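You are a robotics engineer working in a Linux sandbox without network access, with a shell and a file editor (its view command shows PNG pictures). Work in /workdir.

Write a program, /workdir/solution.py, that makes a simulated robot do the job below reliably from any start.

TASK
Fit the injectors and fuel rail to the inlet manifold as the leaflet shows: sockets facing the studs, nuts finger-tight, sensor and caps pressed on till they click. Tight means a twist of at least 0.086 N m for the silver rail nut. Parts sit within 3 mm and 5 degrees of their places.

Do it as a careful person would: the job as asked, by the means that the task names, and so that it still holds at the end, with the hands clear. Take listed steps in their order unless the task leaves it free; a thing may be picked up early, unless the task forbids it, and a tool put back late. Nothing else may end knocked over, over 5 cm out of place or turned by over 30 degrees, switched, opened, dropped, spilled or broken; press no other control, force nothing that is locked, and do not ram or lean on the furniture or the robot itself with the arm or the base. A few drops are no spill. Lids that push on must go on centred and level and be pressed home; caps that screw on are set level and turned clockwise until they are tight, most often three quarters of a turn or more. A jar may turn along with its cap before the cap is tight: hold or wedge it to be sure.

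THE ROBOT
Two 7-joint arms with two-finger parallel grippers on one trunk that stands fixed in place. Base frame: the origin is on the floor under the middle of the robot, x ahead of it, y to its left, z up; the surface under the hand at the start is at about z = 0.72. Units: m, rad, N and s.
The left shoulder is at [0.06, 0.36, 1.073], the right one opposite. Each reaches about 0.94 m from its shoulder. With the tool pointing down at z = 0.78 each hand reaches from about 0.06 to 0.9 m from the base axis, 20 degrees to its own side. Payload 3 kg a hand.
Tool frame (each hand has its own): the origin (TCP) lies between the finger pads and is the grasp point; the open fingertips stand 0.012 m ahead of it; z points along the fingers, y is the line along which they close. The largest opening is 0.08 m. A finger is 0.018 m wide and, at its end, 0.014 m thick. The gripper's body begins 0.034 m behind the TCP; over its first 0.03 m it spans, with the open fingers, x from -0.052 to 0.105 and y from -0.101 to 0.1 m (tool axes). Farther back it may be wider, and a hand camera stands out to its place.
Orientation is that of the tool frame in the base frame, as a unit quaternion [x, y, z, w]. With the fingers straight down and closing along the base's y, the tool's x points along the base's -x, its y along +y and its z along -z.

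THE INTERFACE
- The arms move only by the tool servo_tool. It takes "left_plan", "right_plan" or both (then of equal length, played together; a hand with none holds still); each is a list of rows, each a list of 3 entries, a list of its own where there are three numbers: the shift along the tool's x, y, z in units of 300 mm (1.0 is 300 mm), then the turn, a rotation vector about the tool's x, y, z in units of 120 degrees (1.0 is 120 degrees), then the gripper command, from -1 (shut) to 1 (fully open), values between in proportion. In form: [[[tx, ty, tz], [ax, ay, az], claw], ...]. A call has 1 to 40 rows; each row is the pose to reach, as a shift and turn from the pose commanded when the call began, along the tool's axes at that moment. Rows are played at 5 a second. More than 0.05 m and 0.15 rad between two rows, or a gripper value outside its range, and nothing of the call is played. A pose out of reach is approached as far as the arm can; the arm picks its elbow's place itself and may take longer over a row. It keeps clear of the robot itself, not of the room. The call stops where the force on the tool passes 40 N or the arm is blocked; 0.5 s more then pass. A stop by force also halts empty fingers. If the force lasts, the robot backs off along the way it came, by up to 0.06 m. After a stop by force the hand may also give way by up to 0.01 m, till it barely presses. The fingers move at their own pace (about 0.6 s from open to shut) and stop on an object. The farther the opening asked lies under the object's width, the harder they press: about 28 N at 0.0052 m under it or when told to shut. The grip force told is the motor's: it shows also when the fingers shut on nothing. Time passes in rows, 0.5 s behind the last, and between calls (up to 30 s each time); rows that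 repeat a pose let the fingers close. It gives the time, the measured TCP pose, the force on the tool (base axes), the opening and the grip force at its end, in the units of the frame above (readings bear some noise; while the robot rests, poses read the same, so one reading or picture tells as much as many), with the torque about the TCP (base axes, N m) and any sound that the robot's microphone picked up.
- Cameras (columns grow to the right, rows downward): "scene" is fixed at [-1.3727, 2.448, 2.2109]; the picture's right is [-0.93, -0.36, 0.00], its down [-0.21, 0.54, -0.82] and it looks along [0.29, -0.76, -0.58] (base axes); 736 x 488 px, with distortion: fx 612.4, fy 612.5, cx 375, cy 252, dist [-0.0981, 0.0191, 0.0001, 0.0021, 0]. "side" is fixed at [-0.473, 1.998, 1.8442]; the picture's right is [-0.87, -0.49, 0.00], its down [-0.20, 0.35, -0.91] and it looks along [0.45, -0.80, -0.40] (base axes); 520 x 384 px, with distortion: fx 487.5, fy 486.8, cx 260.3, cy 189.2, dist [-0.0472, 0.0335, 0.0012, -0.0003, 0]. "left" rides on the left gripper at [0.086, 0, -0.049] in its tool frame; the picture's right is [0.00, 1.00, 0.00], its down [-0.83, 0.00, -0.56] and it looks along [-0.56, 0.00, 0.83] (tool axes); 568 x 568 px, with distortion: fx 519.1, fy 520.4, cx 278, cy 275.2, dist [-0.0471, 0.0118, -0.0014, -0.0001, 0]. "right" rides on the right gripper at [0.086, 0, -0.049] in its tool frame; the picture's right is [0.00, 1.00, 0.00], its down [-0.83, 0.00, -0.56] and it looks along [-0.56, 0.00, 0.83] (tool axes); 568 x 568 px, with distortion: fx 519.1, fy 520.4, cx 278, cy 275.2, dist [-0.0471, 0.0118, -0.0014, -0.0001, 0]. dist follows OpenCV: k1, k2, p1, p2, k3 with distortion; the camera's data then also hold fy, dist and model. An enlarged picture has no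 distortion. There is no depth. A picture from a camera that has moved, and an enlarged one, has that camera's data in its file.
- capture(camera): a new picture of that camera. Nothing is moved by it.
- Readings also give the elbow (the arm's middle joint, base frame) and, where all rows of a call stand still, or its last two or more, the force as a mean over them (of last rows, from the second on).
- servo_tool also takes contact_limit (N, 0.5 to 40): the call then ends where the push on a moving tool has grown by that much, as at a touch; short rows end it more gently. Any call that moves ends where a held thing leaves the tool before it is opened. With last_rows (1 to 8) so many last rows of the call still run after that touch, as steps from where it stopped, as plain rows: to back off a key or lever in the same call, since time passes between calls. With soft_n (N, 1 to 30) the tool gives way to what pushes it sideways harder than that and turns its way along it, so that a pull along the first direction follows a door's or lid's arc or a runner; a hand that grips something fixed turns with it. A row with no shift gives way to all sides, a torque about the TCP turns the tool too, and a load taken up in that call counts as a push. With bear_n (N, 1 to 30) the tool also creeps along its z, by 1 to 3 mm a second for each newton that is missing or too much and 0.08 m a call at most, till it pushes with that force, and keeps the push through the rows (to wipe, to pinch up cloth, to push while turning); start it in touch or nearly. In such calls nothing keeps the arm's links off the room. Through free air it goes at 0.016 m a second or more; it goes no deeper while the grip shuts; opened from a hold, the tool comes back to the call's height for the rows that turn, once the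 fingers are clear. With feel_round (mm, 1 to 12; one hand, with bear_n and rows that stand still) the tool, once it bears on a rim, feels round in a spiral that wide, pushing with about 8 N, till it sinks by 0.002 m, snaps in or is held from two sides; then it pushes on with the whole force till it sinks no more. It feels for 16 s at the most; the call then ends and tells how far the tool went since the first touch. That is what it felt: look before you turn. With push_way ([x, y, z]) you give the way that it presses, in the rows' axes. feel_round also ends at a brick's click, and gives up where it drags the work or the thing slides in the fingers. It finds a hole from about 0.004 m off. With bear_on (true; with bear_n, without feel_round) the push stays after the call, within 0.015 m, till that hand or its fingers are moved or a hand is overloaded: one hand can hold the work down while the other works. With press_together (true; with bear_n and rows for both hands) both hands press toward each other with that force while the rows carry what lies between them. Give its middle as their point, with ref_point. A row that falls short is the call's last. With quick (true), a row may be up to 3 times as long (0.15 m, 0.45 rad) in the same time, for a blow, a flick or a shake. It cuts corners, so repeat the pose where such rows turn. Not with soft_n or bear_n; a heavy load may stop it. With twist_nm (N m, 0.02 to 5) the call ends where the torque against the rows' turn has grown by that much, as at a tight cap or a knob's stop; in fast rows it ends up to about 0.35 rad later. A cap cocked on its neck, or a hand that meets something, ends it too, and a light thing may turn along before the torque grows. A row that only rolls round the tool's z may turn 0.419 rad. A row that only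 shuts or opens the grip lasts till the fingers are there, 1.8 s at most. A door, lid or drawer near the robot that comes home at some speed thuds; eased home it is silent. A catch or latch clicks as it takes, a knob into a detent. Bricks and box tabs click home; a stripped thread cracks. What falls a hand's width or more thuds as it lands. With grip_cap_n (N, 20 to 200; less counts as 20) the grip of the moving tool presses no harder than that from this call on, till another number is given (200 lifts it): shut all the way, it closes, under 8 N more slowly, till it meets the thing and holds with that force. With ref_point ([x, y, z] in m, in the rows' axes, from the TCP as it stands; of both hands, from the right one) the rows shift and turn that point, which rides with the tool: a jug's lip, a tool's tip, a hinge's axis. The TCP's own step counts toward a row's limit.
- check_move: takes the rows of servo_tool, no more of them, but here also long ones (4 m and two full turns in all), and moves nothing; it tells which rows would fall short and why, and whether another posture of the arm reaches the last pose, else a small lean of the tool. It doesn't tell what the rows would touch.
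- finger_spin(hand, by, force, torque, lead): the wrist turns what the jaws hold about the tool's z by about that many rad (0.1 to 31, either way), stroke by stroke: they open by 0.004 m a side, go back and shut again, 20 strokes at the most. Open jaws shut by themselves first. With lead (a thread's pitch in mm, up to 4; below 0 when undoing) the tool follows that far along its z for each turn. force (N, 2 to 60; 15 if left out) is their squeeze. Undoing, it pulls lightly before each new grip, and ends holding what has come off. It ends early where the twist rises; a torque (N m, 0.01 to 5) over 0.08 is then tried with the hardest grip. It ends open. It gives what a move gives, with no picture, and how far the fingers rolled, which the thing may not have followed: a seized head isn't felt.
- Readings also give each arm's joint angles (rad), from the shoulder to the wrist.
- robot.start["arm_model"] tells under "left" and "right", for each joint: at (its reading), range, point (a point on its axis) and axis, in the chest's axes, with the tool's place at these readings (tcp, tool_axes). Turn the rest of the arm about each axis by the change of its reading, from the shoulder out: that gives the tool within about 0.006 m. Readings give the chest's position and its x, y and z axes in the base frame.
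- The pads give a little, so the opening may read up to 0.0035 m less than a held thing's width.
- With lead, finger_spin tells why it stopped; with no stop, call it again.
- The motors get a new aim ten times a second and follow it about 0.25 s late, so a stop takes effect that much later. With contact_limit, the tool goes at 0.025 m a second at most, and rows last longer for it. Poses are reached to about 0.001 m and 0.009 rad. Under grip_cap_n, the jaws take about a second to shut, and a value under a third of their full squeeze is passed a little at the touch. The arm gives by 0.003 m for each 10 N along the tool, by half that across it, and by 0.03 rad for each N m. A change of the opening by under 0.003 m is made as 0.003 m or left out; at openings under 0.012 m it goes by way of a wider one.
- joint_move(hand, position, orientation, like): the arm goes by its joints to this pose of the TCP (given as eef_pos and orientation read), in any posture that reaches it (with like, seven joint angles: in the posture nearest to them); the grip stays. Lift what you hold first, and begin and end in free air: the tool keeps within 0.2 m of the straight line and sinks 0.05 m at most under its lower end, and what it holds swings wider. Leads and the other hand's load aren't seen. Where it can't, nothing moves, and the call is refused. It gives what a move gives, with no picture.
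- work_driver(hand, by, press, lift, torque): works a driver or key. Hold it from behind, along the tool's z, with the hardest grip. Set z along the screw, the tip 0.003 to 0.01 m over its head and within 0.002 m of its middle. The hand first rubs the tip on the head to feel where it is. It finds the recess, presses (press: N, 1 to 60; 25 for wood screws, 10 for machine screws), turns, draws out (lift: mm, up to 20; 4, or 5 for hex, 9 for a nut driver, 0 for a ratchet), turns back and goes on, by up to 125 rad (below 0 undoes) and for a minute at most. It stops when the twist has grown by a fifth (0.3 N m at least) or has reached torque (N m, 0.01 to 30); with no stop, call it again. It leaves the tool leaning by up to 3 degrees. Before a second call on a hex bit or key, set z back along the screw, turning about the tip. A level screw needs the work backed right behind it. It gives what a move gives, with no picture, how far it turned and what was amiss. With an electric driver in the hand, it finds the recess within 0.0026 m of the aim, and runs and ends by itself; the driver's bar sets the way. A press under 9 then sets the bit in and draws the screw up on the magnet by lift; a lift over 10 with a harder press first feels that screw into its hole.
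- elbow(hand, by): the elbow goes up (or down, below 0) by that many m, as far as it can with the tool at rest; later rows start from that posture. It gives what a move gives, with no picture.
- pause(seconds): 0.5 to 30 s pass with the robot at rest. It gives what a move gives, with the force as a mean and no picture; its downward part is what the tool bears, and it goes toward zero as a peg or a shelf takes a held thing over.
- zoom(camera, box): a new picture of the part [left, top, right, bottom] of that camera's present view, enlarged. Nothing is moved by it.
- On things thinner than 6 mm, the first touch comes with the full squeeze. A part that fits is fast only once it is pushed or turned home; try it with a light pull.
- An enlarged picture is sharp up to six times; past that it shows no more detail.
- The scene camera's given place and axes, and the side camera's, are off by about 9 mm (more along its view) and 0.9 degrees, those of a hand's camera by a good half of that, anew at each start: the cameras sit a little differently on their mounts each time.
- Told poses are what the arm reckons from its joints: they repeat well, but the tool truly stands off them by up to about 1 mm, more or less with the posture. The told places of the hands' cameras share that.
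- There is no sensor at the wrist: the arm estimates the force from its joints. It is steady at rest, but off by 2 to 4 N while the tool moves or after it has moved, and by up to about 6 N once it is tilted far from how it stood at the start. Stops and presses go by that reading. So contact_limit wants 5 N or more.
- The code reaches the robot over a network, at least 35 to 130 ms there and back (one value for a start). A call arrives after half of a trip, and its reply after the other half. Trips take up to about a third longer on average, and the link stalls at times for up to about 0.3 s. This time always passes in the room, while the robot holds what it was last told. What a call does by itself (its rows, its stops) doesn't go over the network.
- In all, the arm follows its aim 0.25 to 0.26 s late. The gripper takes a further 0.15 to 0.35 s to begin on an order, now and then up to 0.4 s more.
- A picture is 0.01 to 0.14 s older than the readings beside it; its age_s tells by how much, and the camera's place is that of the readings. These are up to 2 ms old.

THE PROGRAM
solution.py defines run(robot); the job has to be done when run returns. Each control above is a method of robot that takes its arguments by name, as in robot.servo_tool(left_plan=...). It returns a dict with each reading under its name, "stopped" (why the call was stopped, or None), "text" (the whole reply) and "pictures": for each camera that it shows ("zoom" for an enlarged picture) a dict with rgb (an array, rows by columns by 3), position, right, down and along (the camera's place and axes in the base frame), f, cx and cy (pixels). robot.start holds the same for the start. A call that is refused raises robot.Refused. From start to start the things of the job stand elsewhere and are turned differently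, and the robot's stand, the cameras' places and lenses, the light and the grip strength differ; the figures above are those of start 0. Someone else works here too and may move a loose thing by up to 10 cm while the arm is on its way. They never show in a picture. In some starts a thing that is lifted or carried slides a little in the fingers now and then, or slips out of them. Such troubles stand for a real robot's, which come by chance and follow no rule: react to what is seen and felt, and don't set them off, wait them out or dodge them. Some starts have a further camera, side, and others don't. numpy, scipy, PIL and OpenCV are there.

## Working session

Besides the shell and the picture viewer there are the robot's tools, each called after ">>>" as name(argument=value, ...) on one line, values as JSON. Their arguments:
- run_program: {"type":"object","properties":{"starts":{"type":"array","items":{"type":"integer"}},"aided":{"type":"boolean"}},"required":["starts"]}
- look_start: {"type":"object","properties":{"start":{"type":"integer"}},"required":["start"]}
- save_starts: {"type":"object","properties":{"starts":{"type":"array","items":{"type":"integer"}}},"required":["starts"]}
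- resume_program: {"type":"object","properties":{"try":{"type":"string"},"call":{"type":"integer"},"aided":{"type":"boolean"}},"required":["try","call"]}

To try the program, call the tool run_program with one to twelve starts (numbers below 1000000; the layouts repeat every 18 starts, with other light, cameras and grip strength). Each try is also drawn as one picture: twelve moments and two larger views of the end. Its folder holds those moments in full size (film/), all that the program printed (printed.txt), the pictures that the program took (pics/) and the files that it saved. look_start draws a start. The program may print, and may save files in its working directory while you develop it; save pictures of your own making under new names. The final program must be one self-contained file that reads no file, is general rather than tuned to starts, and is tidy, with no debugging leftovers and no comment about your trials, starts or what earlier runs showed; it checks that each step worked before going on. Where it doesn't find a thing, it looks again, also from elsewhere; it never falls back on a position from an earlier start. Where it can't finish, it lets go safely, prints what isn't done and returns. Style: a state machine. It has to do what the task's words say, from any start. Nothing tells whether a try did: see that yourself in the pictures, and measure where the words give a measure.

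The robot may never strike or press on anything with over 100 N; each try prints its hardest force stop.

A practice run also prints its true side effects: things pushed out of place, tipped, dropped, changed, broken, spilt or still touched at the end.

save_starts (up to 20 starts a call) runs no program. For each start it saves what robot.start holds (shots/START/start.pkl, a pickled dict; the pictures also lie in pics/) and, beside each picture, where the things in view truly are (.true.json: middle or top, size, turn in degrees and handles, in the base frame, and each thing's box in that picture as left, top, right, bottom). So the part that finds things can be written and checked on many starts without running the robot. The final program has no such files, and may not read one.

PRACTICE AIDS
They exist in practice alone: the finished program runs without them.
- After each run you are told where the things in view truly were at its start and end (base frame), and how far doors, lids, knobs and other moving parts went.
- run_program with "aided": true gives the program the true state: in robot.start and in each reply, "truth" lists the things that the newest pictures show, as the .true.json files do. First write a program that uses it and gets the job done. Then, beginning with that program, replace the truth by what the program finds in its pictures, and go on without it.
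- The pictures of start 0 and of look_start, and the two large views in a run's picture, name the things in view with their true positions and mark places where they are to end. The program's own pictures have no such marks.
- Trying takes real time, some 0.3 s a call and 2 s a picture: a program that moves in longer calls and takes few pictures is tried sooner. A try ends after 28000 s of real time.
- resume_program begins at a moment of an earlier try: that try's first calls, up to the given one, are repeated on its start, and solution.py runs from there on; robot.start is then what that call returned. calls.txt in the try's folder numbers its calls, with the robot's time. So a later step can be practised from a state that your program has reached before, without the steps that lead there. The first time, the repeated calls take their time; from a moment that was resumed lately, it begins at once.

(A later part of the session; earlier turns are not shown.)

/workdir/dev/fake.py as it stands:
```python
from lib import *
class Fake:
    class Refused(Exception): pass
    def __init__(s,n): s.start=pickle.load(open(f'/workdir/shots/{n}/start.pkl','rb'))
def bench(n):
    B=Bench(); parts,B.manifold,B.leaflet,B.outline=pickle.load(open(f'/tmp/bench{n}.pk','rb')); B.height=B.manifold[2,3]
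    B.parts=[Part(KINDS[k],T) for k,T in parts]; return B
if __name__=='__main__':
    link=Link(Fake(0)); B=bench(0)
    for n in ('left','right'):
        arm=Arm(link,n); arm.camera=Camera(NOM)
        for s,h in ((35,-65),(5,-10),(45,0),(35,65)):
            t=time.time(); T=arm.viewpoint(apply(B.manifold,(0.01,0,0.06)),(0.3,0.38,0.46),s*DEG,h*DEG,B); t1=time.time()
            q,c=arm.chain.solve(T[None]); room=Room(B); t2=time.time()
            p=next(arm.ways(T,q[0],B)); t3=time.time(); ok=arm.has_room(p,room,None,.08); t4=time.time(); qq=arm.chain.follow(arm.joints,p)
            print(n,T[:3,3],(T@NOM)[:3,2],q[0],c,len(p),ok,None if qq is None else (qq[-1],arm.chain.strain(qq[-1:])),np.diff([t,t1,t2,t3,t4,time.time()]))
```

```bash
cd /workdir && cat src/g_job.py
```

```text
# ---------------------------------------------------------------------------------------------
# The job
# ---------------------------------------------------------------------------------------------

SWEEP = [(0.46, 0.14, 0.42), (0.67, 0.14, 0.3), (0.67, 0.47, 0.3), (0.46, 0.47, 0.42)]     # x, y and pitch
SECOND_SWEEP = [(0.36, 0.30, 0.3), (0.56, 0.0, 0.1), (0.74, 0.25, 0.45), (0.70, 0.60, 0.45), (0.42, 0.62, 0.2)]
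SNAPPING = (RED_CAP, YELLOW_CAP, SENSOR)
PITCH, THREAD = 1.25 * MM, 7.5 * MM         # a nut slides on till it is so far above its seat
TWIST = 0.13                                # N m, half as much again as is asked
HOVER = 15 * MM
PATIENCE = 120                              # states for one seat


class Job:
    """The state machine. Each state is a method that gives the next one, or raises Trouble."""

    def __init__(self, robot):
        self.link = Link(robot)
        self.arms = [Arm(self.link, name) for name in ('left', 'right')]
        self.bench = Bench()
        self.seats = leaflet_seats()
        self.arm = self.arms[0]         # the one at work
        self.views = []
        self.seat = self.hop = None
        self.held = None                # the part in the hand
        self.home = None                # the tool's pose with that part in its place
        self.sought = None              # where a lost part was last
        self.clues = []                 # the views in which it was missed
        self.shunned = []               # tool poses that have failed
        self.misses = 0                 # how often the held part has not got to its place
        self.review_due = False

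    def run(self):
        state = self.survey
        while state is not None:
            seat = self.seat or self.seats[-1]
            seat.effort += 1
            try:
                state = state() if seat.effort < PATIENCE else self.give_up()
            except Trouble as trouble:
                print(f'Trouble in {state.__name__}: {trouble}')
                seat.effort += 3
                state = self.recover

    # ----- helpers -----

    def use(self, arm):
        if arm is not self.arm:
            self.park()
            self.arm = arm
        return arm

    def park(self):
        self.arm.travel(pose(DOWN, (0.42, 0.5 * self.arm.side, 1.1)), self.bench)

    def sweep(self, stations):
        """Wide views from above the bench."""
        for arm in self.arms:
            for x, y, pitch in stations:
                tool = pose(DOWN @ turn(pitch * EY), (x, y * arm.side, 1.12))
                if np.isfinite(arm.chain.solve(tool[None])[1][0]):
                    self.use(arm).travel(tool, self.bench, opening=WIDE)
                    yield arm.look()

    def views_of(self, point, arms, directions, distances=(0.3, 0.38, 0.46), radius=None):
        """Views of a point from some slants and headings, each by the first arm that can take it."""
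        for slant, heading in directions:
            for arm in arms:
                if (tool := arm.viewpoint(point, distances, slant * DEG, heading * DEG, self.bench)) is not None:
                    self.use(arm).travel(tool, self.bench, opening=WIDE)
                    yield arm.look(point if radius else None, radius)
                    break

    def nearest_arms(self, point):
        return sorted(self.arms, key=lambda arm: -arm.side * point[1] - 0.1 * (arm is self.arm))

    def planner(self, part, arms=None):
        return Planner(self.bench, arms or self.arms, part, self.shunned)

    def follow_hand(self):
        self.held.pose = self.arm.tool @ inverse(self.hop.grip)

    def is_holding(self):
        return self.arm.opening > max(self.arm.aim + 0.7 * MM, 0.4 * self.hop.width)

    def let_go(self):
        arm = self.arm
        if self.held is not None:
            arm.grip(self.hop.width + 7 * MM)
        self.held = None
        arm.go(arm.tool @ shift(z=-0.015), step=0.008)
        arm.go(arm.tool @ shift(z=0.015 - BACK_OFF), step=0.025, rest=1)

    def lose(self, part, views=()):
        self.bench.forget(part)
        self.sought, self.clues, self.held = part.point, list(views), None

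    def height_left(self):
        return self.arm.tool[2, 3] - self.home[2, 3]

    # ----- finding things -----

    def survey(self):
        """Find the bench top, the manifold and the leaflet."""
        bench = self.bench
        for stations in (SWEEP, SECOND_SWEEP):
            self.views += self.sweep(stations)
            bench.find_outline(self.views)
            bench.manifold = bench.find_large(MANIFOLD, PLATE, self.views, [0.02])
            if bench.manifold is not None:
                bench.leaflet = bench.find_large(LEAFLET, PAPER, self.views, [0.05, 0.12, 0.2])
                return self.calibrate
        return self.give_up

    def calibrate(self):
        """Measure the manifold's place and the cameras' mounts together, then find the parts."""
        bench, fits = self.bench, []
        for arm in self.arms[::-1]:
            views = list(self.views_of(apply(bench.manifold, (0.01, 0, 0.06)), [arm], ((35, -65), (5, -10), (45, 0), (35, 65))))
            self.views += views
            if views:
                fits.append((*fit_edges(MANIFOLD, bench.manifold, views, (10, 10, 3, 0, 0, 3), 8 * MM, calibrate=True), arm, views))
        if not fits:
            return self.give_up
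        best = max(fits, key=lambda fit: fit[1])[0]
        agreeing = [T for T, *_ in fits if gap(T, best)[0] < 2.5 * MM]
        for T, _, arm, views in fits:
            if gap(T, best)[0] >= 2.5 * MM:
                arm.camera.mount = arm.told_mount
                fit_edges(MANIFOLD, best, views, (1, 1, 1, 0, 0, 0.2), 10 * MM, calibrate=True)
        bench.manifold = between(agreeing[0], agreeing[-1], 0.5)
        bench.height = bench.manifold[2, 3] + 0.5 * MM
        bench.scan(self.views)
        self.views = None
        return self.choose

    def search(self):
        """Look round, first where a lost part was last, till all parts of the next seat's kind are found."""
        def around(point, directions):
            return self.views_of(point, self.nearest_arms(point), directions) if point is not None else ()
        middle = apply(self.bench.manifold, (0.01, 0, 0.03))
        sought, views, self.sought, self.clues = self.sought, self.clues, None, []
        for view in itertools.chain(around(sought, ((10, 0), (30, 70), (30, -70))), self.sweep(SWEEP),
                                    around(middle, ((0, 0), (25, 100), (25, -100), (15, 180))), self.sweep(SECOND_SWEEP)):
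            views = views[-2:] + [view]
            self.bench.scan(views, views[-1:])
            if not self.bench.missing(self.seat.kind):
                break
        if not self.bench.loose(self.seat.kind):
            self.seat.effort += PATIENCE // 4
            print(f'No {self.seat.kind.name} is to be seen')
        return self.choose

    # ----- moving a part -----

    def choose(self):
        """Take the leaflet's next seat, and plan a hop for one of the parts that fit it."""
        seat = next((seat for seat in self.seats if seat.part is None), None)
        if seat is not self.seat:
            self.seat, self.shunned, self.review_due = seat, [], seat is None or seat.kind is RAIL
        if self.review_due:
            return self.review
        if seat is None:
            return self.finish
        parts = self.bench.loose(seat.kind)
        if not parts:
            return self.search
        if self.hop is not None and self.hop.part in parts and not self.shunned:
            parts = [self.hop.part]
        hops = [hop for part in parts if (hop := self.planner(part).route(part.pose, seat, part.standing))]
        if not hops:
            return self.inspect if not all(part.inspected for part in parts) else self.give_up
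        self.hop = (max if seat.kind is INJECTOR and not self.shunned else min)(hops, key=lambda hop: hop.cost)
        return self.approach

    def close_views(self, part, arms):
        shape = part.kind.shape
        return list(self.views_of(apply(part.pose, shape.middle), arms, ((30, 60), (30, -60)), (0.2, 0.26, 0.32), shape.radius + 0.025))

    def inspect(self):
        """Look closely at a part for which no grip was found."""
        part = next(part for part in self.bench.loose(self.seat.kind) if not part.inspected)
        views = self.close_views(part, self.nearest_arms(part.point))
        seen = self.bench.refit(part, views)
        if seen is None:
            self.lose(part, views)
            return self.search
        part.pose, part.views, part.inspected = seen.pose, seen.views, True
        return self.choose

    def approach(self):
        """Bring the open hand before the part, and look whether it lies as thought."""
        hop, bench = self.hop, self.bench
        arm, part, shape = self.use(hop.arm), hop.part, hop.part.kind.shape
        unsure = not part.standing and bench.leans(part.kind, part.pose) and not part.inspected
        views = self.close_views(part, [arm]) if unsure else []
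        self.shunned.append(hop.pick)
        arm.travel(hop.pick @ shift(z=-BACK_OFF), bench, opening=hop.opening)
        self.shunned.pop()
        views.append(arm.look(apply(part.pose, shape.middle), shape.radius + 0.02))
        seen = bench.refit(part, views)
        if seen is None:
            self.lose(part, views)
            return self.search
        strayed = norm(seen.point - part.point)
        part.pose, part.views, part.inspected = seen.pose, seen.views, True
        hops = self.planner(part, [arm]).hops(part.pose, part.standing, hop.target[None], hop.seat, 40)
        if not hops:
            return self.choose
        self.hop = hops[0]
        length, swept = gap(arm.tool, self.hop.pick @ shift(z=-BACK_OFF))
        return self.pick if length < 0.015 and swept < 0.25 and strayed < 6 * MM else self.approach

    def pick(self):
        hop, arm, part = self.hop, self.arm, self.hop.part
        self.shunned.append(hop.pick)
        arm.go(hop.pick @ shift(z=-0.05), opening=hop.opening)
        if arm.creep(hop.pick @ shift(z=-0.016), 10) > 4 * MM or arm.creep(hop.pick) > 2.5 * MM:
            raise Trouble('the fingers have met something')
        x, _, z = apply(inverse(hop.pick), arm.tool[:3, 3])
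        arm.grip(hop.width - 6 * MM if part.kind is SEAL else 0)
        if not self.is_holding() or not -(6.8 if part.kind is SEAL else 3.5) * MM < arm.opening - hop.width < 2.5 * MM:
            arm.grip(hop.opening)
            raise Trouble(f'the grip on the {part.kind.name} is wrong')
        self.hop, self.held, self.misses = hop._replace(grip=hop.grip @ shift(x, 0, z)), part, 0
        part.standing, part.inspected, part.views = False, False, []
        if arm.creep(moved(arm.tool, hop.lift), 15) > 8 * MM:
            raise Trouble(f'the {part.kind.name} is caught')
        self.shunned.pop()
        return self.carry

    def carry(self):
        """Hold the part over its target, and see there how both really stand."""
        hop, arm, part, bench = self.hop, self.arm, self.held, self.bench
        self.follow_hand()
        if not self.is_holding():
            raise Trouble(f'the {part.kind.name} has slipped out')
        over = moved(hop.target @ hop.grip, ((hop.seat.way * MM if hop.seat else 0) + HOVER) * EZ)
        arm.travel(over, bench, part)
        self.follow_hand()
        view = arm.look(apply(part.pose, 0.4 * part.kind.shape.middle), max(0.045, part.kind.shape.radius + 0.01))
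        self.hop = hop._replace(grip=inverse(bench.in_hand(part, view, hop.width)) @ view.tool)
        self.follow_hand()
        if not self.is_holding():
            raise Trouble(f'the {part.kind.name} has slipped out')
        drift = bench.drift(view, hop.seat.shape) if hop.seat else np.zeros(3)
        self.home = moved(hop.target @ self.hop.grip, drift)
        length, swept = gap(hop.grip, self.hop.grip)
        if length > 5 * MM or swept > 6 * DEG or (hop.seat and not self.planner(part).fits(arm, self.home, hop.width)):
            self.misses += 0.5
            return self.replan
        return self.insert if hop.seat else self.put_down

    def replan(self):
        """Find where the held part can go with the grip that it has; after two misses, put it down."""
        self.follow_hand()
        self.review_due |= self.misses >= 2
        hop = self.planner(self.held).onward(self.hop, self.seat if self.misses < 2 else None)
        if hop is None or self.misses > 5:
            return self.set_aside
        self.hop = hop
        return self.carry

    def set_aside(self):
        """Lower the held part onto a free spot as it is, and look for it there."""
        arm, part = self.arm, self.held
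        low = apply(part.pose, part.kind.shape.corners)[:, 2].min()
        spot = self.planner(part).free_spots()[0]
        arm.travel(pose(arm.tool, spot + (arm.tool[2, 3] - low + 0.06) * EZ), self.bench, part)
        arm.creep(moved(arm.tool, -0.07 * EZ), 6)
        self.follow_hand()
        self.let_go()
        self.lose(part)
        return self.search

    def put_down(self):
        self.arm.creep(moved(self.home, -2 * MM * EZ), 6)
        return self.release

    def insert(self):
        """Lower the part into its seat, feeling for the hole if it lands on the rim."""
        arm, seat = self.arm, self.hop.seat
        snaps, clicks = seat.final and seat.kind in SNAPPING, self.link.clicks
        end = THREAD if seat.kind is NUT else 0
        lodged = end + (2.2 if seat.kind in (NUT, SEAL) else 4.5) * MM
        arm.creep(moved(self.home, (seat.way + 3) * MM * EZ))
        for limit in (7, 13):
            if self.height_left() > end + 1.5 * MM:
                arm.creep(moved(self.home, -2 * MM * EZ), limit)
        if self.height_left() > lodged:
            arm.push(10, feel_round=4)
        if self.height_left() > lodged:
            arm.creep(moved(arm.tool, -(self.height_left() + 2 * MM) * EZ), 8)
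        if self.height_left() > lodged or not self.is_holding():
            raise Trouble(f'the {seat.kind.name} does not go in')
        for force in (14, 22, 30) if snaps else ():
            if self.link.clicks == clicks:
                arm.push(force)
        self.held.clicked = self.link.clicks > clicks
        if seat.kind is NUT:
            self.held.pose = moved(self.hop.target, THREAD * EZ)
            self.home = moved(self.home, np.clip(self.height_left() - THREAD, -1.5 * MM, 1.5 * MM) * EZ)
            return self.tighten
        return self.release

    def tighten(self):
        """Run the nut down, keeping the fingers level with it, till it has twice withstood the twist."""
        arm, nut = self.arm, self.hop.part
        self.held, above, firm = None, nut.pose[2, 3] - self.hop.target[2, 3], 0
        for stint in range(8):
            if stint or arm.aim > 0:
                level = pose(swing(arm.tool[:3, 2], self.home[:3, 2]) @ arm.tool, self.home[:3, 3] + max(above, 0) * EZ)
                arm.creep(level)
            reply = self.link.call('finger_spin', hand=arm.name, by=15.5, lead=PITCH / MM, torque=TWIST)
            arm.aim = arm.opening
            above -= float(reply.get('fingers rolled', 0)) / (2 * math.pi) * PITCH
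            firm = firm + 1 if any(word in (reply['stopped'] or '') for word in ('twist', 'too hard')) else 0
            if firm == 2 or above < -5 * MM:
                break
        nut.clicked = firm == 2
        return self.release

    def release(self):
        hop = self.hop
        self.let_go()
        hop.part.pose, hop.part.standing = hop.target, hop.seat is not None
        return self.check if hop.seat and hop.seat.final else self.choose

    # ----- checking -----

    def check(self):
        """See that the part sits in its seat."""
        seat, part = self.seat, self.hop.part
        view = self.arm.look(apply(part.pose, part.kind.shape.middle), max(0.04, part.kind.shape.radius + 0.01))
        if self.sits(seat, part, [view]) and (part.clicked or part.kind not in (*SNAPPING, NUT)):
            seat.part, part.fitted = part, True
            return self.choose
        print(f'The {part.kind.name} is not home yet')
        if part not in self.bench.parts:
            return self.search
        x, y, z = part.pose[:3, 3] - self.hop.target[:3, 3]
        return self.retighten if part.kind is NUT and math.hypot(x, y) < 3 * MM and z < THREAD + 2 * MM else self.choose

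    def retighten(self):
        """Come back to a nut that has taken its thread but isn't tight."""
        arm, hop = self.use(self.hop.arm), self.hop
        self.home = hop.target @ hop.grip
        arm.travel(self.home @ shift(z=-BACK_OFF), self.bench, opening=hop.width + 10 * MM)
        return self.tighten

    def sits(self, seat, part, views):
        """Whether a part sits in its seat; in doubt it is looked at closely. If not, what is known of it follows suit."""
        bench = self.bench
        for close, most, steepest in ((False, 1.2 * MM * len(views), 2.5 * DEG), (True, 2.5 * MM, 4 * DEG)):
            views = self.close_views(part, self.nearest_arms(part.point)) + views if close else views
            home = moved(seat.home(bench), bench.drift(views[0], MANIFOLD))
            seen = bench.near_seat(part, home, views)
            if seen is not None:
                swept = gap(seen, home)[1] if part.kind.symmetry == 1 else angle(seen[:3, 2], home[:3, 2]) / 1.5
                if norm(apply(seen, part.kind.key) - apply(home, part.kind.key)) < most and swept < steepest:
                    return True
        if seen is None:
            self.lose(part, views)
        else:
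            part.pose, part.views, part.standing, part.inspected = seen, views, True, True
        return False

    def review(self):
        """Look over the fitted parts that nothing sits on yet, and take back those that aren't in their seats."""
        done = [seat for seat in self.seats if seat.part is not None]
        seats = [seat for seat in done if not seat.redone and not any(later.covers(seat) for later in done)]
        middle, views = apply(self.bench.manifold, (0, 0, 0.1)), {seat: [] for seat in seats}
        for _ in self.views_of(middle, self.nearest_arms(middle), ((30, 50), (30, -50)) if seats else ()):
            for seat in seats:
                views[seat].append(self.arm.look(seat.part.point, seat.kind.shape.radius + 0.03))
        self.review_due = False
        for seat in seats:
            if not self.sits(seat, seat.part, views[seat]):
                print(f'The {seat.kind.name} has not stayed in its place')
                seat.part.fitted, seat.part, seat.redone = False, None, True
        return self.choose

    # ----- trouble and the end -----

    def recover(self):
        """Get clear, and take up the job again from what the hand still holds."""
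        arm, hop, low = self.arm, self.hop, self.arm.tool[2, 3] < self.bench.height + 0.22
        if self.held is not None:
            self.follow_hand()
            if self.is_holding():
                self.misses += 1
                self.shunned.append(hop.target @ hop.grip)
                if not low or arm.creep(moved(arm.tool, 0.04 * EZ), 15) < 0.03:
                    return self.replan
                self.follow_hand()
                seated = gap(self.held.pose, hop.target)[0] < 0.02
                self.hop = hop._replace(target=self.held.pose, seat=hop.seat if seated else None)
                return self.release
            self.lose(self.held)
            self.sought = arm.tool[:3, 3] * (1, 1, 0) + self.bench.height * EZ
        if low:
            arm.creep(arm.tool @ shift(z=-0.05), 15)
        if self.views is not None:
            return self.survey
        self.bench.scan([arm.look()])
        return self.choose if self.sought is None else self.search

    def finish(self):
        self.park()
        print('The job is done.')

    def give_up(self):
        """Set down what is held, take the hand clear, and say what is left."""
        try:
            if self.held is not None and self.is_holding():
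                self.arm.creep(moved(self.arm.tool, -0.3 * EZ), 6)
                self.arm.grip(self.hop.width + 7 * MM)
            self.arm.creep(self.arm.tool @ shift(z=-0.05), 15)
            self.park()
        except Trouble as trouble:
            print(f'The hand could not be parked: {trouble}')
        left = Counter(seat.kind.name for seat in self.seats if seat.part is None)
        print('Not done:', ', '.join(f'{count} x {name}' for name, count in left.items()) or 'the last look')


def run(robot):
    Job(robot).run()
```

```bash
cd /workdir && cat dev/t_ext.py && cat dev/x_run.py && cat dev/t_plan.py && cat dev/lib.py && ls /tmp/bench*.pk cache | head -60
```

```text
from top import *
from t_plan import desc
for n,kind,at in ((11,INJECTOR,(25,55)),(9,INJECTOR,(26,161)),(5,INJECTOR,(232,341)),(12,SEAL,(123,56)),(0,INJECTOR,(-96,94)),(17,INJECTOR,(10,27))):
    link=Link(Fake(n)); B=bench(n); arms=[Arm(link,s) for s in ('left','right')]
    part=min(B.loose(kind),key=lambda p:norm(apply(inverse(B.manifold),p.point)[:2]*1e3-at))
    for seed in (0,1):
        PL=Planner(B,arms,part,[np.eye(4)]*seed); t=time.time(); h=PL.extraction()
        if not h: print(n,None,time.time()-t); continue
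        T=h.pick; pc=pinches(T[None],apply(part.pose,kind.shape.surface(1.5*MM,2.5*MM)))[0]
        print(n,'%.0fs'%(time.time()-t),desc(h,B),'pinch',pc,'w%.1f'%(h.width*1e3),'tcp',h.grip[:3,3]*1e3,'y in part',h.grip[:3,1],'body %.1f fin %.1f'%(PL.room.body(T[None])[0]*1e3,PL.room.fingers(T[None],h.opening)[0]*1e3),'lift',unit(h.lift),'rest',h.target[2,:3])


import pickle,time,os,traceback
np.set_printoptions(precision=2,suppress=True,linewidth=200)
LOG=[]; SNAP=[]; TXT=open('texts.txt','w'); TR=open('trace.txt','w'); TAG=['']; NCALL=[0]; KEYS=set(); T0=time.time()
def note(*a):
    s=' '.join(str(x) for x in a); TR.write(s+'\n'); TR.flush(); TXT.write('## '+s+'\n')
_call=Link.call
def call(self,control,**a):
    try: r=_call(self,control,**a)
    except Trouble as e: note('   REFUSED',e); raise
    NCALL[0]+=1
    new=set(r)-KEYS
    if new: KEYS.update(new); TXT.write(f'KEYS {sorted(new)}\n')
    arm=a.get('hand') or a.get('camera') or ('left' if 'left_plan' in a else 'right'); other='right_' if arm=='left' else 'left_'
    txt='\n'.join(l for l in r['text'].split('\n') if not l.startswith(('chest','truth',other)) and '_elbow' not in l and 'joints allow' not in l)
    TXT.write(f"--- {NCALL[0]} {TAG[0]} {control} {({k:(len(v) if k.endswith('plan') else v) for k,v in a.items()})}\n{txt[:1500]}\n"); TXT.flush()
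    if r.get('stopped') or 'heard:' in r['text']: note('    ',NCALL[0],control,(r.get('stopped') or '')[:110],[l for l in r['text'].split('\n') if l.startswith('heard')] or '')
    self.last=r
    return r
Link.call=call
_look=Arm.look
def look(self,*a,**k):
    v=_look(self,*a,**k); r=self.link.last
    LOG.append(dict(picture=dict(r['pictures']['zoom']),arm=self.name,tag=TAG[0],tool=v.tool,mount=self.camera.mount,opening=self.opening,truth=r.get('truth'),n=NCALL[0]))
    v.n=len(LOG)-1; v.truth=r.get('truth')
    return v
Arm.look=look
def rel(job,p): return (apply(inverse(job.bench.manifold),p)*1e3).round().astype(int)
def snapshot(job,name):
    B=job.bench; h=job.hop
    SNAP.append(dict(state=name,call=NCALL[0],pics=len(LOG),manifold=B.manifold,leaflet=B.leaflet,outline=B.outline,height=B.height,
        parts=[dict(kind=KINDS.index(p.kind),pose=p.pose,views=[v.n for v in p.views],trust=p.trust,fitted=p.fitted,standing=p.standing,inspected=p.inspected,clicked=p.clicked) for p in B.parts],
        seats=[None if s.part not in B.parts else B.parts.index(s.part) for s in job.seats], arm=job.arm.name,
        cams=[None if a.camera is None else (a.camera.mount,a.camera.cast,a.told_mount) for a in job.arms],
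        reading={k:v for k,v in job.link.reading.items() if k not in ('pictures','text','truth')},
        held=B.parts.index(job.held) if job.held in B.parts else None, home=job.home,
        hop=None if h is None else dict(h._asdict(),arm=h.arm.name,part=B.parts.index(h.part) if h.part in B.parts else None,seat=None if h.seat is None else (job.seats+HOLDERS).index(h.seat))))
def describe(job):
    h=job.hop; G=h.grip
    where='SEAT' if h.seat and h.seat.final else 'holder%s'%(h.seat.spot,) if h.seat else 'spot%s'%(h.target[:2,3].round(2),)
    return f"{h.arm.name[0]} {h.part.kind.name} at {rel(job,h.part.point)} -> {where} c{h.cost:.1f} th{np.degrees(np.arccos(np.clip(-G[2,2],-1,1))):.0f} pick{np.degrees(np.arccos(np.clip(-h.pick[2,2],-1,1))):.0f} tip{apply(G,(0,0,.012))[2]*1e3:.0f} w{h.width*1e3:.0f}+{(h.opening-h.width)*1e3:.0f}"
def traced(name):
    f=getattr(Job,name)
    def g(self):
        TAG[0]=name; snapshot(self,name); t=time.process_time(); n=len(LOG); h=self.hop
        note(f"[{len(SNAP)-1}] t{self.link.reading['t']:.0f} c{NCALL[0]} p{n} {name}")
        try: nxt=f(self)
        except Trouble as e: note('    TROUBLE',e); raise
        if name in ('choose','approach','replan') and self.hop is not h and self.hop is not None: note('    ',describe(self))
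        if name=='carry' and h is not None: d=inverse(h.grip)@self.hop.grip; note('     slide',(d[:3,3]*1e3).round(1),(rotation_vector(d)/DEG).round(1),'drift',((self.home[:3,3]-(self.hop.target@self.hop.grip)[:3,3])*1e3).round(1),'open %.1f'%(self.arm.opening*1e3))
        if name=='insert': note('     left %.1f'%(self.height_left()*1e3))
        if name in('calibrate','search'): note('     missing',{k.name:self.bench.missing(k) for k in KINDS if self.bench.missing(k)})
        if time.process_time()-t>5: note('     cpu %.1f'%(time.process_time()-t))
        return nxt
    g.__name__=name; setattr(Job,name,g)
for _n in [n for n in ('survey calibrate search choose approach pick carry put_down insert tighten release check review recover finish give_up inspect shove clear replan set_aside retighten').split() if hasattr(Job,n)]: traced(_n)
_near=Bench.near_seat
def near(self,part,home,views):
    s=_near(self,part,home,views)
    note('     near_seat',len(views),part.kind.name,None if s is None else (((apply(s,part.kind.key)-apply(home,part.kind.key))*1e3).round(1),(rotation_vector(inverse(home)@s)/DEG).round(1)))
    return s
Bench.near_seat=near
_refit=Bench.refit
def refit(self,part,views):
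    s=_refit(self,part,views)
    note('     refit',None if s is None else (((s.point-part.point)*1e3).round(1),'%.0f deg'%(gap(s.pose,part.pose)[1]/DEG),'sharp %.2f'%s.sharp))
    return s
Bench.refit=refit
_inh=Bench.in_hand
def inh(self,part,view,w):
    T=_inh(self,part,view,w)
    if view.truth:
        c=apply(T,part.kind.shape.middle); t=min(view.truth,key=lambda t:norm(c-t['centre'])); R=view.tool[:3,:3]
        note('     in_hand truth-guess',((t['centre']-apply(part.pose,part.kind.shape.middle))*1e3).round(1),'truth-fit',((t['centre']-c)*1e3).round(1),'tilt',t['tilt'],'fit %.0f'%(angle(T[:3,2],EZ)/DEG),'yaw',t['yaw'])
    return T
Bench.in_hand=inh
def restore(job,S):
    B=job.bench; B.manifold,B.leaflet,B.outline,B.height=S['manifold'],S['leaflet'],S['outline'],S['height']
    B.parts=[Part(KINDS[p['kind']],p['pose'],[],p['trust'],0,p['fitted'],p['standing'],p['inspected'],p['clicked']) for p in S['parts']]
    for s,k in zip(job.seats,S['seats']): s.part=None if k is None else B.parts[k]
    for a,(m,c,t) in zip(job.arms,S['cams']): a.camera=Camera(m); a.camera.cast=c; a.told_mount=t
    job.arm=job.arms[S['arm']=='right']; job.views=None; job.home=S['home']
    job.held=None if S['held'] is None else B.parts[S['held']]
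    job.seat=next((s for s in job.seats if s.part is None),None)
    h=S['hop']
    if h and h['part'] is not None: job.hop=Hop(**dict(h,arm=job.arms[h['arm']=='right'],part=B.parts[h['part']],seat=None if h['seat'] is None else (job.seats+HOLDERS)[h['seat']]))
RESUME=None     # (run folder, snapshot number)
SETUP=None
def run(robot):
    job=Job(robot)
    try:
        if RESUME:
            S=pickle.load(open(f'/workdir/runs/{RESUME[0]}/snap.pkl','rb'))[RESUME[1]]; restore(job,S)
            if job.held is not None:
                job.arm.aim=job.hop.width-6*MM if job.held.kind is SEAL else 0
            job.survey=getattr(job,S['state'])
        if SETUP: SETUP(job)
        job.run()
    except Exception:
        note(traceback.format_exc()); raise
    finally:
        note('END t',job.link.reading['t'],'real %.0f'%(time.time()-T0)); snapshot(job,'end')
        pickle.dump(SNAP,open('snap.pkl','wb')); pickle.dump(LOG,open('log.pkl','wb'))
from fake import *
def desc(h,B):
    G=h.grip; tl=np.degrees(np.arccos(-G[2,2])); pl=h.target@G
    where='SEAT' if h.seat and h.seat.final else 'holder%s'%(h.seat.spot,) if h.seat else 'spot%s'%(h.target[:2,3].round(2),)
    return f"{h.arm.name[0]} {where} c{h.cost:.1f} th{tl:.0f} pick{np.degrees(np.arccos(-h.pick[2,2])):.0f} tip{apply(G,(0,0,.012))[2]*1e3:.0f} m{(h.opening-h.width)*1e3:.0f} yaw{np.degrees(np.arctan2(-pl[1,0],-pl[0,0])):.0f}"
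if __name__=='__main__':
  for k in KINDS:
    t=time.time(); g=grips_of(k); print(k.name,len(g.tools),round(time.time()-t,1),end='; ')
  print()
  for n in eval(sys.argv[1]):
    link=Link(Fake(n)); B=bench(n); arms=[Arm(link,s) for s in ('left','right')]
    print('== start',n,B.manifold[:2,3])
    for seat in leaflet_seats():
        t=time.time(); parts=B.loose(seat.kind)
        if not parts: print('  no',seat.kind.name); B.parts.append(Part(seat.kind,seat.home(B),fitted=True)); continue
        part=min(parts,key=lambda p:norm(p.point-seat.home(B)[:3,3])); held=False; out=[]; at=apply(inverse(B.manifold),part.point)*1e3
        for i in range(4):
            h=Planner(B,arms,part).route(part.pose,seat,held)
            if h is None: out.append('NONE'); break
            out.append(desc(h,B)); part.pose=h.target; held=bool(h.seat)
            if h.seat and h.seat.final: break
        part.pose=seat.home(B); part.fitted=True
        if len(sys.argv)<3 or 'NONE' in out or len(out)>1+(seat.kind in (INJECTOR,SENSOR)) or float(out[0].split(' c')[1].split()[0])>(10 if seat.kind in (INJECTOR,SENSOR) else 5):
            print(f'  {seat.kind.name[:8]:8} {at.round()} {time.time()-t:.1f}s',' | '.join(out))
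import sys,glob,pickle,time,json; sys.path.insert(0,'/workdir/dev')
from sh import load,grid
exec(compile(''.join(open(f).read() for f in sorted(glob.glob('/workdir/src/*.py'))),'/workdir/solution.py','exec'))
np.set_printoptions(precision=2,suppress=True,linewidth=170)
NOM=pose(np.array([[0,1,0],[-0.8266,0,-0.5628],[-0.5628,0,0.8266]]).T,(0.086,0,-0.0485))
def told(P):
    U,_,V=np.linalg.svd(np.array([P['right'],P['down'],P['along']]).T); return pose(U@V,P['position'])
def mkview(P,cams):
    P=dict(P)
    if 'dist' in P:
        K=np.array([[P['f'],0,P['cx']],[0,P['fy'],P['cy']],[0,0,1]]); K2=np.array([[504.9,0,277.7],[0,504.9,274.2],[0,0,1]])
        P['rgb']=cv2.undistort(P['rgb'],K,np.array(P['dist']),None,K2); P.update(f=504.9,cx=277.7,cy=274.2)
    v=View(P,cams[P['arm']],pose(told(P)@inverse(NOM),P['pose'][0]),P['width']); v.truth=P.get('truth'); v.arm=P['arm']; v.tag=P['tag']; v.P=P; return v
def survey(s):
    cams={n:Camera(NOM.copy()) for n in ('left','right')}
    return [mkview(P,cams) for P in pickle.load(open(sorted(glob.glob(f'/workdir/runs/0[01][901]_start{s}/log.pkl'))[-1],'rb'))]
def overlay(view,things,size=568,col=(255,0,255)):
    im=cv2.resize(view.rgb.clip(0,255).astype(np.uint8),(size,size))
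    for shape,T in things:
        e=edge_terms(view,shape,T,[],1e-4)
        if e is None: continue
        for u,v in (view.project(e[0])[0]+.5)*size/568-.5: cv2.circle(im,(int(u*8),int(v*8)),2,col,-1,cv2.LINE_AA,3)
    return im
/tmp/bench0.pk
/tmp/bench1.pk
/tmp/bench10.pk
/tmp/bench11.pk
/tmp/bench12.pk
/tmp/bench13.pk
/tmp/bench14.pk
/tmp/bench15.pk
/tmp/bench16.pk
/tmp/bench17.pk
/tmp/bench2.pk
/tmp/bench3.pk
/tmp/bench4.pk
/tmp/bench5.pk
/tmp/bench6.pk
/tmp/bench7.pk
/tmp/bench8.pk
/tmp/bench9.pk

cache:
bench0.pk
bench1.pk
bench10.pk
bench11.pk
bench12.pk
bench13.pk
bench14.pk
bench15.pk
bench16.pk
bench17.pk
bench2.pk
bench3.pk
bench4.pk
bench5.pk
bench6.pk
bench7.pk
bench8.pk
bench9.pk
cal0.pk
cal1.pk
cal10.pk
cal11.pk
cal12.pk
cal13.pk
cal14.pk
cal15.pk
cal16.pk
cal17.pk
cal2.pk
cal3.pk
cal4.pk
cal5.pk
cal6.pk
cal7.pk
cal8.pk
cal9.pk
job_0.2179_519.100.pk
src_before_ctx5
```

```bash
cd /workdir && cat dev/top.py dev/rs.py dev/tr.sh dev/cl.sh dev/t_rough.py; ls runs shots
```

```text
from fake import *
COL={NOTHING:(0,0,0),GREEN:(0,160,0),BLUE:(40,80,255),RED:(220,0,0),YELLOW:(220,190,0),BLACK:(20,20,20),GREY:(130,130,130),METAL:(200,200,210),PLATE:(60,80,120),WOOD:(190,140,80),PAPER:(255,255,255),None:(255,0,255)}
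def top(B,mid,half=0.2,size=440,extra=(),outline=()):
    im=np.full((size,size,3),(150,135,105),np.uint8); f=lambda P:((np.column_stack([-(P[:,1]-mid[1]),-(P[:,0]-mid[0])])/half+1)*size/2*16).astype(np.int32)
    for s in sorted(B.solids()+list(extra),key=lambda s:s.corners[:,2].max()):
        h=cv2.convexHull(f(s.corners)); cv2.fillConvexPoly(im,h,COL[s.colour],cv2.LINE_AA,4); cv2.polylines(im,[h],True,(0,0,0),1,cv2.LINE_AA,4)
    for s,c in outline: cv2.polylines(im,[cv2.convexHull(f(s.corners))],True,c,1,cv2.LINE_AA,4)
    return im
def save(ims,c):
    ims=ims+[ims[0]*0]*(-len(ims)%c); cv2.imwrite('/tmp/m.png',np.vstack([np.hstack(ims[k:k+c]) for k in range(0,len(ims),c)])[...,::-1])
if __name__=='__main__':
    ims=[]
    for n,(x,y) in ((0,(-96,95)),(9,(0,160)),(5,(232,341)),(11,(0,0)),(12,(120,0)),(17,(0,0))):
        B=bench(n); im=top(B,apply(B.manifold,(x*MM,y*MM,0))); cv2.putText(im,str(n),(5,25),0,0.9,(255,255,255),2); ims.append(im)
        print(n,B.manifold[:2,3],[((apply(inverse(B.manifold),p.point)*1e3).round().tolist(),p.pose[:3,2].round(2).tolist(),p.pose[:3,0].round(2).tolist()) for p in B.loose(INJECTOR if n!=12 else SEAL)])
    save(ims,3)
from pics import *
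class R:
    def __init__(s,run):
        s.V=loadrun(run); s.S=pickle.load(open(glob.glob(f'/workdir/runs/{run}*/snap.pkl')[0],'rb')); s.run=run
        s.n=int(glob.glob(f'/workdir/runs/{run}*')[0].split('start')[1])
    def bench(s,k):
        S=s.S[k]; B=Bench(); B.manifold,B.leaflet,B.outline,B.height=S['manifold'],S['leaflet'],S['outline'],S['height']
        B.parts=[Part(KINDS[p['kind']],p['pose'],[s.V[i] for i in p['views']],p['trust'],0,p['fitted'],p['standing'],p['inspected'],p['clicked']) for p in S['parts']]
        for v in s.V:
            c=S['cams'][v.arm=='right']
            if c: v.camera.mount,v.camera.cast=c[0],c[1]
        return B
    def job(s,k):
        S=s.S[k]
        class F:
            class Refused(Exception): pass
            start=pickle.load(open(f'/workdir/shots/{s.n%18}/start.pkl','rb'))
        F.start.update(S['reading'])
        job=Job(F); B=job.bench=s.bench(k)
        for st,i in zip(job.seats,S['seats']): st.part=None if i is None else B.parts[i]
        for a,c in zip(job.arms,S['cams']):
            a.camera=Camera(c[0]); a.camera.cast=c[1]; a.told_mount=c[2]
        job.arm=job.arms[S['arm']=='right']; job.views=None; job.home=S['home']
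        job.held=None if S['held'] is None else B.parts[S['held']]
        job.seat=next((x for x in job.seats if x.part is None),None); h=S['hop']
        if h and h['part'] is not None: job.hop=Hop(**dict(h,arm=job.arms[h['arm']=='right'],part=B.parts[h['part']],seat=None if h['seat'] is None else (job.seats+HOLDERS)[h['seat']]))
        return job
def truth_near(v,p):
    return min(v.truth,key=lambda t:norm(np.array(t['centre'])-p)) if v.truth else None
def show(ims,c,size=400):
    ims=[cv2.resize(i,(size,size),interpolation=cv2.INTER_AREA) for i in ims]; ims+=[ims[0]*0]*(-len(ims)%c)
    cv2.imwrite('/tmp/m.png',np.vstack([np.hstack(ims[k:k+c]) for k in range(0,len(ims),c)])[...,::-1])
#!/bin/sh
# compact trace: tr.sh RUN FROM TO
python3 - "$@" <<'PY'
import sys,re,glob
f=glob.glob(f'/workdir/runs/{sys.argv[1]}*/trace.txt')[0]; a=int(sys.argv[2]) if len(sys.argv)>2 else 0; b=int(sys.argv[3]) if len(sys.argv)>3 else 9999
out=[];k=-1
for l in open(f):
    l=l.strip().replace('array','').replace('; the commanded pose is now the measured one','').replace('servo_tool stopped in ','').replace('the force on the tool changed by as much as was asked','touch')
    l=re.sub(r'; the commanded pose now li.*','',l); l=re.sub(r' +',' ',l).replace('[ ','[')
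    m=re.match(r'\[(\d+)\] ',l)
    if m: k=int(m.group(1))
    if a<=k<=b:
        if m: out.append(l)
        elif out: out[-1]+=' | '+l
print('\n'.join(o[:330] for o in out))
PY
#!/bin/sh
# compact calls: cl.sh RUN FROM TO
python3 - "$@" <<'PY'
import sys,re,glob
t=open(glob.glob(f'/workdir/runs/{sys.argv[1]}*/texts.txt')[0]).read()
for blk in re.split(r'^--- ',t,flags=re.M)[1:]:
    n=int(blk.split()[0])
    if int(sys.argv[2])<=n<=int(sys.argv[3]):
        L=[l for l in blk.split('\n') if l and not l.startswith(('##','KEYS')) and not any(k in l for k in ('moment','mean force','gripper_force')+(() if len(sys.argv)>4 else ('joint angles','orientation')))]
        s=' '.join(L); s=re.sub(r'(left|right)_(eef_pos|wrist_force|gripper_width|joint angles|orientation): ','',s); s=re.sub(r"'push_way': \[[^]]*\]",'',s); s=re.sub(r'(\.\d{4})\d+',r'\1',s)
        print(s.replace('servo_tool','').replace('; the commanded pose is now the measured one','')[:420 if len(sys.argv)>4 else 250])
PY
from top import *
def dense(shape,step=1.0*MM):
    P=[];N=[]
    for centre,half,radii,_,_ in shape.solids:
        if radii is None:
            axes=[np.linspace(-h,h,max(2,round(2*h/step)+1)) for h in half]; g=np.stack(np.meshgrid(*axes),-1).reshape(-1,3); on=np.abs(g)>half-1e-9
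            g,n=g[on.any(1)],unit((np.sign(g)*on)[on.any(1)])
        else:
            a,z=[v.ravel() for v in np.meshgrid(np.linspace(0,2*np.pi,36,endpoint=False),np.linspace(-half[2],half[2],max(2,round(2*half[2]/step)+1)))]
            n=np.column_stack([np.cos(a),np.sin(a),0*a]); g=n*np.interp(z,(-half[2],half[2]),radii)[:,None]+z[:,None]*EZ
        P.append(apply(centre,g)); N.append(n@centre[:3,:3].T)
    P,N=np.vstack(P),np.vstack(N); k=distance(shape.solids,P)>-0.3*MM
    return P[k],N[k]
def pinch(tools,P,N):
    L=(P[None]-tools[:,None,:3,3])@tools[:,:3,:3]
    inside=(np.abs(L[...,0])<8*MM)&(L[...,2]>-5*MM)&(L[...,2]<11*MM)
    y=L[...,1]; hi=np.where(inside,y,-1).argmax(1); lo=np.where(inside,y,1).argmin(1); i=np.arange(len(tools))
    line=P[hi]-P[lo]; Y=tools[:,:3,1]
    c=np.minimum.reduce([(N[hi]*unit(line)).sum(1),-(N[lo]*unit(line)).sum(1),(unit(line)*Y).sum(1),(N[hi]*Y).sum(1),-(N[lo]*Y).sum(1)])
    big=(np.abs(L[...,0])<11.5*MM)&(L[...,2]>-34*MM)&(L[...,2]<13*MM); top=np.where(big,y,-1).max(1); bot=np.where(big,y,1).min(1)
    return np.where(inside.any(1),c,-1),(top+bot)/2,top-bot
if __name__=='__main__':
  for n,kind,at in ((11,INJECTOR,(25,55)),(9,INJECTOR,(26,161)),(5,INJECTOR,(232,341)),(12,SEAL,(123,56)),(17,INJECTOR,(10,27))):
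    link=Link(Fake(n)); B=bench(n); arms=[Arm(link,s) for s in ('left','right')]
    part=min(B.loose(kind),key=lambda p:norm(apply(inverse(B.manifold),p.point)[:2]*1e3-at)); PL=Planner(B,arms,part)
    P,N=dense(kind.shape,2*MM); P=apply(part.pose,P); N=N@part.pose[:3,:3].T; rng=np.random.default_rng(0); t=time.time()
    def score(tools):
        c,off,w=pinch(tools,P,N); tools=tools.copy(); tools[:,:3,3]+=tools[:,:3,1]*off[:,None]; s=np.full(len(tools),-1.); k=np.flatnonzero((c>0.8)&(w<0.06))
        if len(k):
            s[k]=np.minimum.reduce([PL.room.body(tools[k]),PL.room.fingers(tools[k],w[k]+4*MM,floor=2)+1*MM,HAND_FIELD.least(tools[k],P[::5]),np.full(len(k),.006)])-0.01*(1-c[k])
            k=k[s[k]>-0.004]
            if len(k): s[k]-=0.001*np.minimum(np.minimum(PL.effort(arms[0],tools[k]),PL.effort(arms[1],tools[k])),20)*0.3
        return s,tools,c,w
    def jit(T,sp,sr):
        D=np.tile(np.eye(4),(len(T),1,1)); D[:,:3,:3]=Rotation.from_rotvec(rng.normal(size=(len(T),3))*sr).as_matrix(); D[:,:3,3]=rng.normal(size=(len(T),3))*sp; return T@D
    T=DOWN[None]@spins(72)[rng.integers(72,size=8000)]; T[:,:3,3]=P[rng.integers(len(P),size=len(T))]+4*MM*EZ; T=jit(T,3*MM,np.array([.25,.45,.1]))
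    s,T,c,w=map(np.concatenate,zip(*[score(x) for x in np.array_split(T,16)])); k=np.argsort(-s)[:40]; s,T,c,w=s[k],T[k],c[k],w[k]
    for it in range(12):
        s2,T2,c2,w2=score(jit(np.repeat(T,15,0),1.5*MM*.85**it,0.08*.85**it)); j=s2.reshape(-1,15).argmax(1)+15*np.arange(len(T)); b=s2[j]>s
        s[b],T[b],c[b],w[b]=s2[j][b],T2[j][b],c2[j][b],w2[j][b]
    print('==',n,round(time.time()-t))
    for k in np.argsort(-s)[:4]:
        print(f' s{s[k]*1e3:.1f} c{c[k]:.2f} w{w[k]*1e3:.1f} tcp in part',apply(inverse(part.pose),T[k,:3,3])*1e3,'z',T[k,:3,2],'y',T[k,:3,1],'x',T[k,:3,0],'body %.1f fin %.1f'%(PL.room.body(T[k:k+1])[0]*1e3,PL.room.fingers(T[k:k+1],w[k]+4*MM)[0]*1e3),'eff %.1f'%PL.effort(arms[0],T[k:k+1])[0])
runs:
002_start0
003_start0
004_start0
004_start1
005_start0
005_start1
005_start2
005_start3
005_start4
005_start5
005_start6
005_start7
005_start8
006_start10
006_start11
006_start12
006_start13
006_start14
006_start15
006_start16
006_start17
006_start9
007_start0
008_start0
009_start0
009_start15
010_start1
010_start2
010_start3
010_start4
010_start5
010_start6
010_start7
010_start8
011_start10
011_start11
011_start12
011_start13
011_start14
011_start16
011_start17
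011_start9
012_start2
013_start2
014_start2
015_start21
015_start26
016_start21
016_start26
016_start31
016_start34
017_start37
017_start39
017_start40
017_start43
017_start46
017_start49
017_start50
017_start52

shots:
0
1
10
11
12
13
14
15
16
17
2
3
4
5
6
7
8
9
```

```bash
cd /workdir/dev && python3 top.py
```

```text
0 [0.63 0.13] [([-96.0, 94.0, 9.0], [-0.33, 0.94, 0.0], [-0.94, -0.33, 0.07]), ([48.0, 158.0, 9.0], [1.0, 0.04, -0.0], [-0.04, 1.0, 0.07]), ([-149.0, 109.0, 9.0], [0.75, 0.67, -0.0], [-0.66, 0.74, 0.07])]
9 [ 0.63 -0.07] [([26.0, 161.0, 9.0], [-0.8, -0.6, -0.0], [0.6, -0.8, 0.07]), ([-125.0, 246.0, 9.0], [-0.51, 0.86, 0.0], [-0.86, -0.51, 0.07]), ([133.0, 376.0, 8.0], [0.17, -0.99, -0.0], [0.98, 0.17, 0.07])]
5 [ 0.68 -0.02] [([-149.0, 74.0, 8.0], [0.23, -0.97, -0.0], [0.97, 0.23, 0.07]), ([-180.0, 428.0, 9.0], [-0.64, 0.77, 0.0], [-0.77, -0.64, 0.07]), ([232.0, 341.0, 8.0], [0.48, -0.88, 0.0], [0.87, 0.48, 0.07])]
11 [0.58 0.13] [([25.0, 55.0, 40.0], [0.07, 0.8, 0.6], [-0.97, 0.19, -0.14]), ([118.0, 305.0, 9.0], [-0.93, 0.38, -0.0], [-0.38, -0.92, 0.07])]
12 [0.63 0.13] [([89.0, 367.0, 6.0], [0.0, -0.0, 1.0], [0.91, -0.4, -0.0]), ([123.0, 56.0, 6.0], [0.0, 0.0, 1.0], [0.79, 0.62, -0.0]), ([-135.0, 403.0, 6.0], [0.0, 0.0, 1.0], [0.99, -0.17, -0.0])]
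17 [ 0.58 -0.02] [([10.0, 27.0, 14.0], [0.99, 0.15, -0.01], [0.15, -0.99, 0.08]), ([169.0, 416.0, 9.0], [-0.58, -0.82, -0.0], [0.81, -0.58, 0.07]), ([136.0, 138.0, 9.0], [0.91, -0.42, 0.0], [0.42, 0.91, 0.07])]
```

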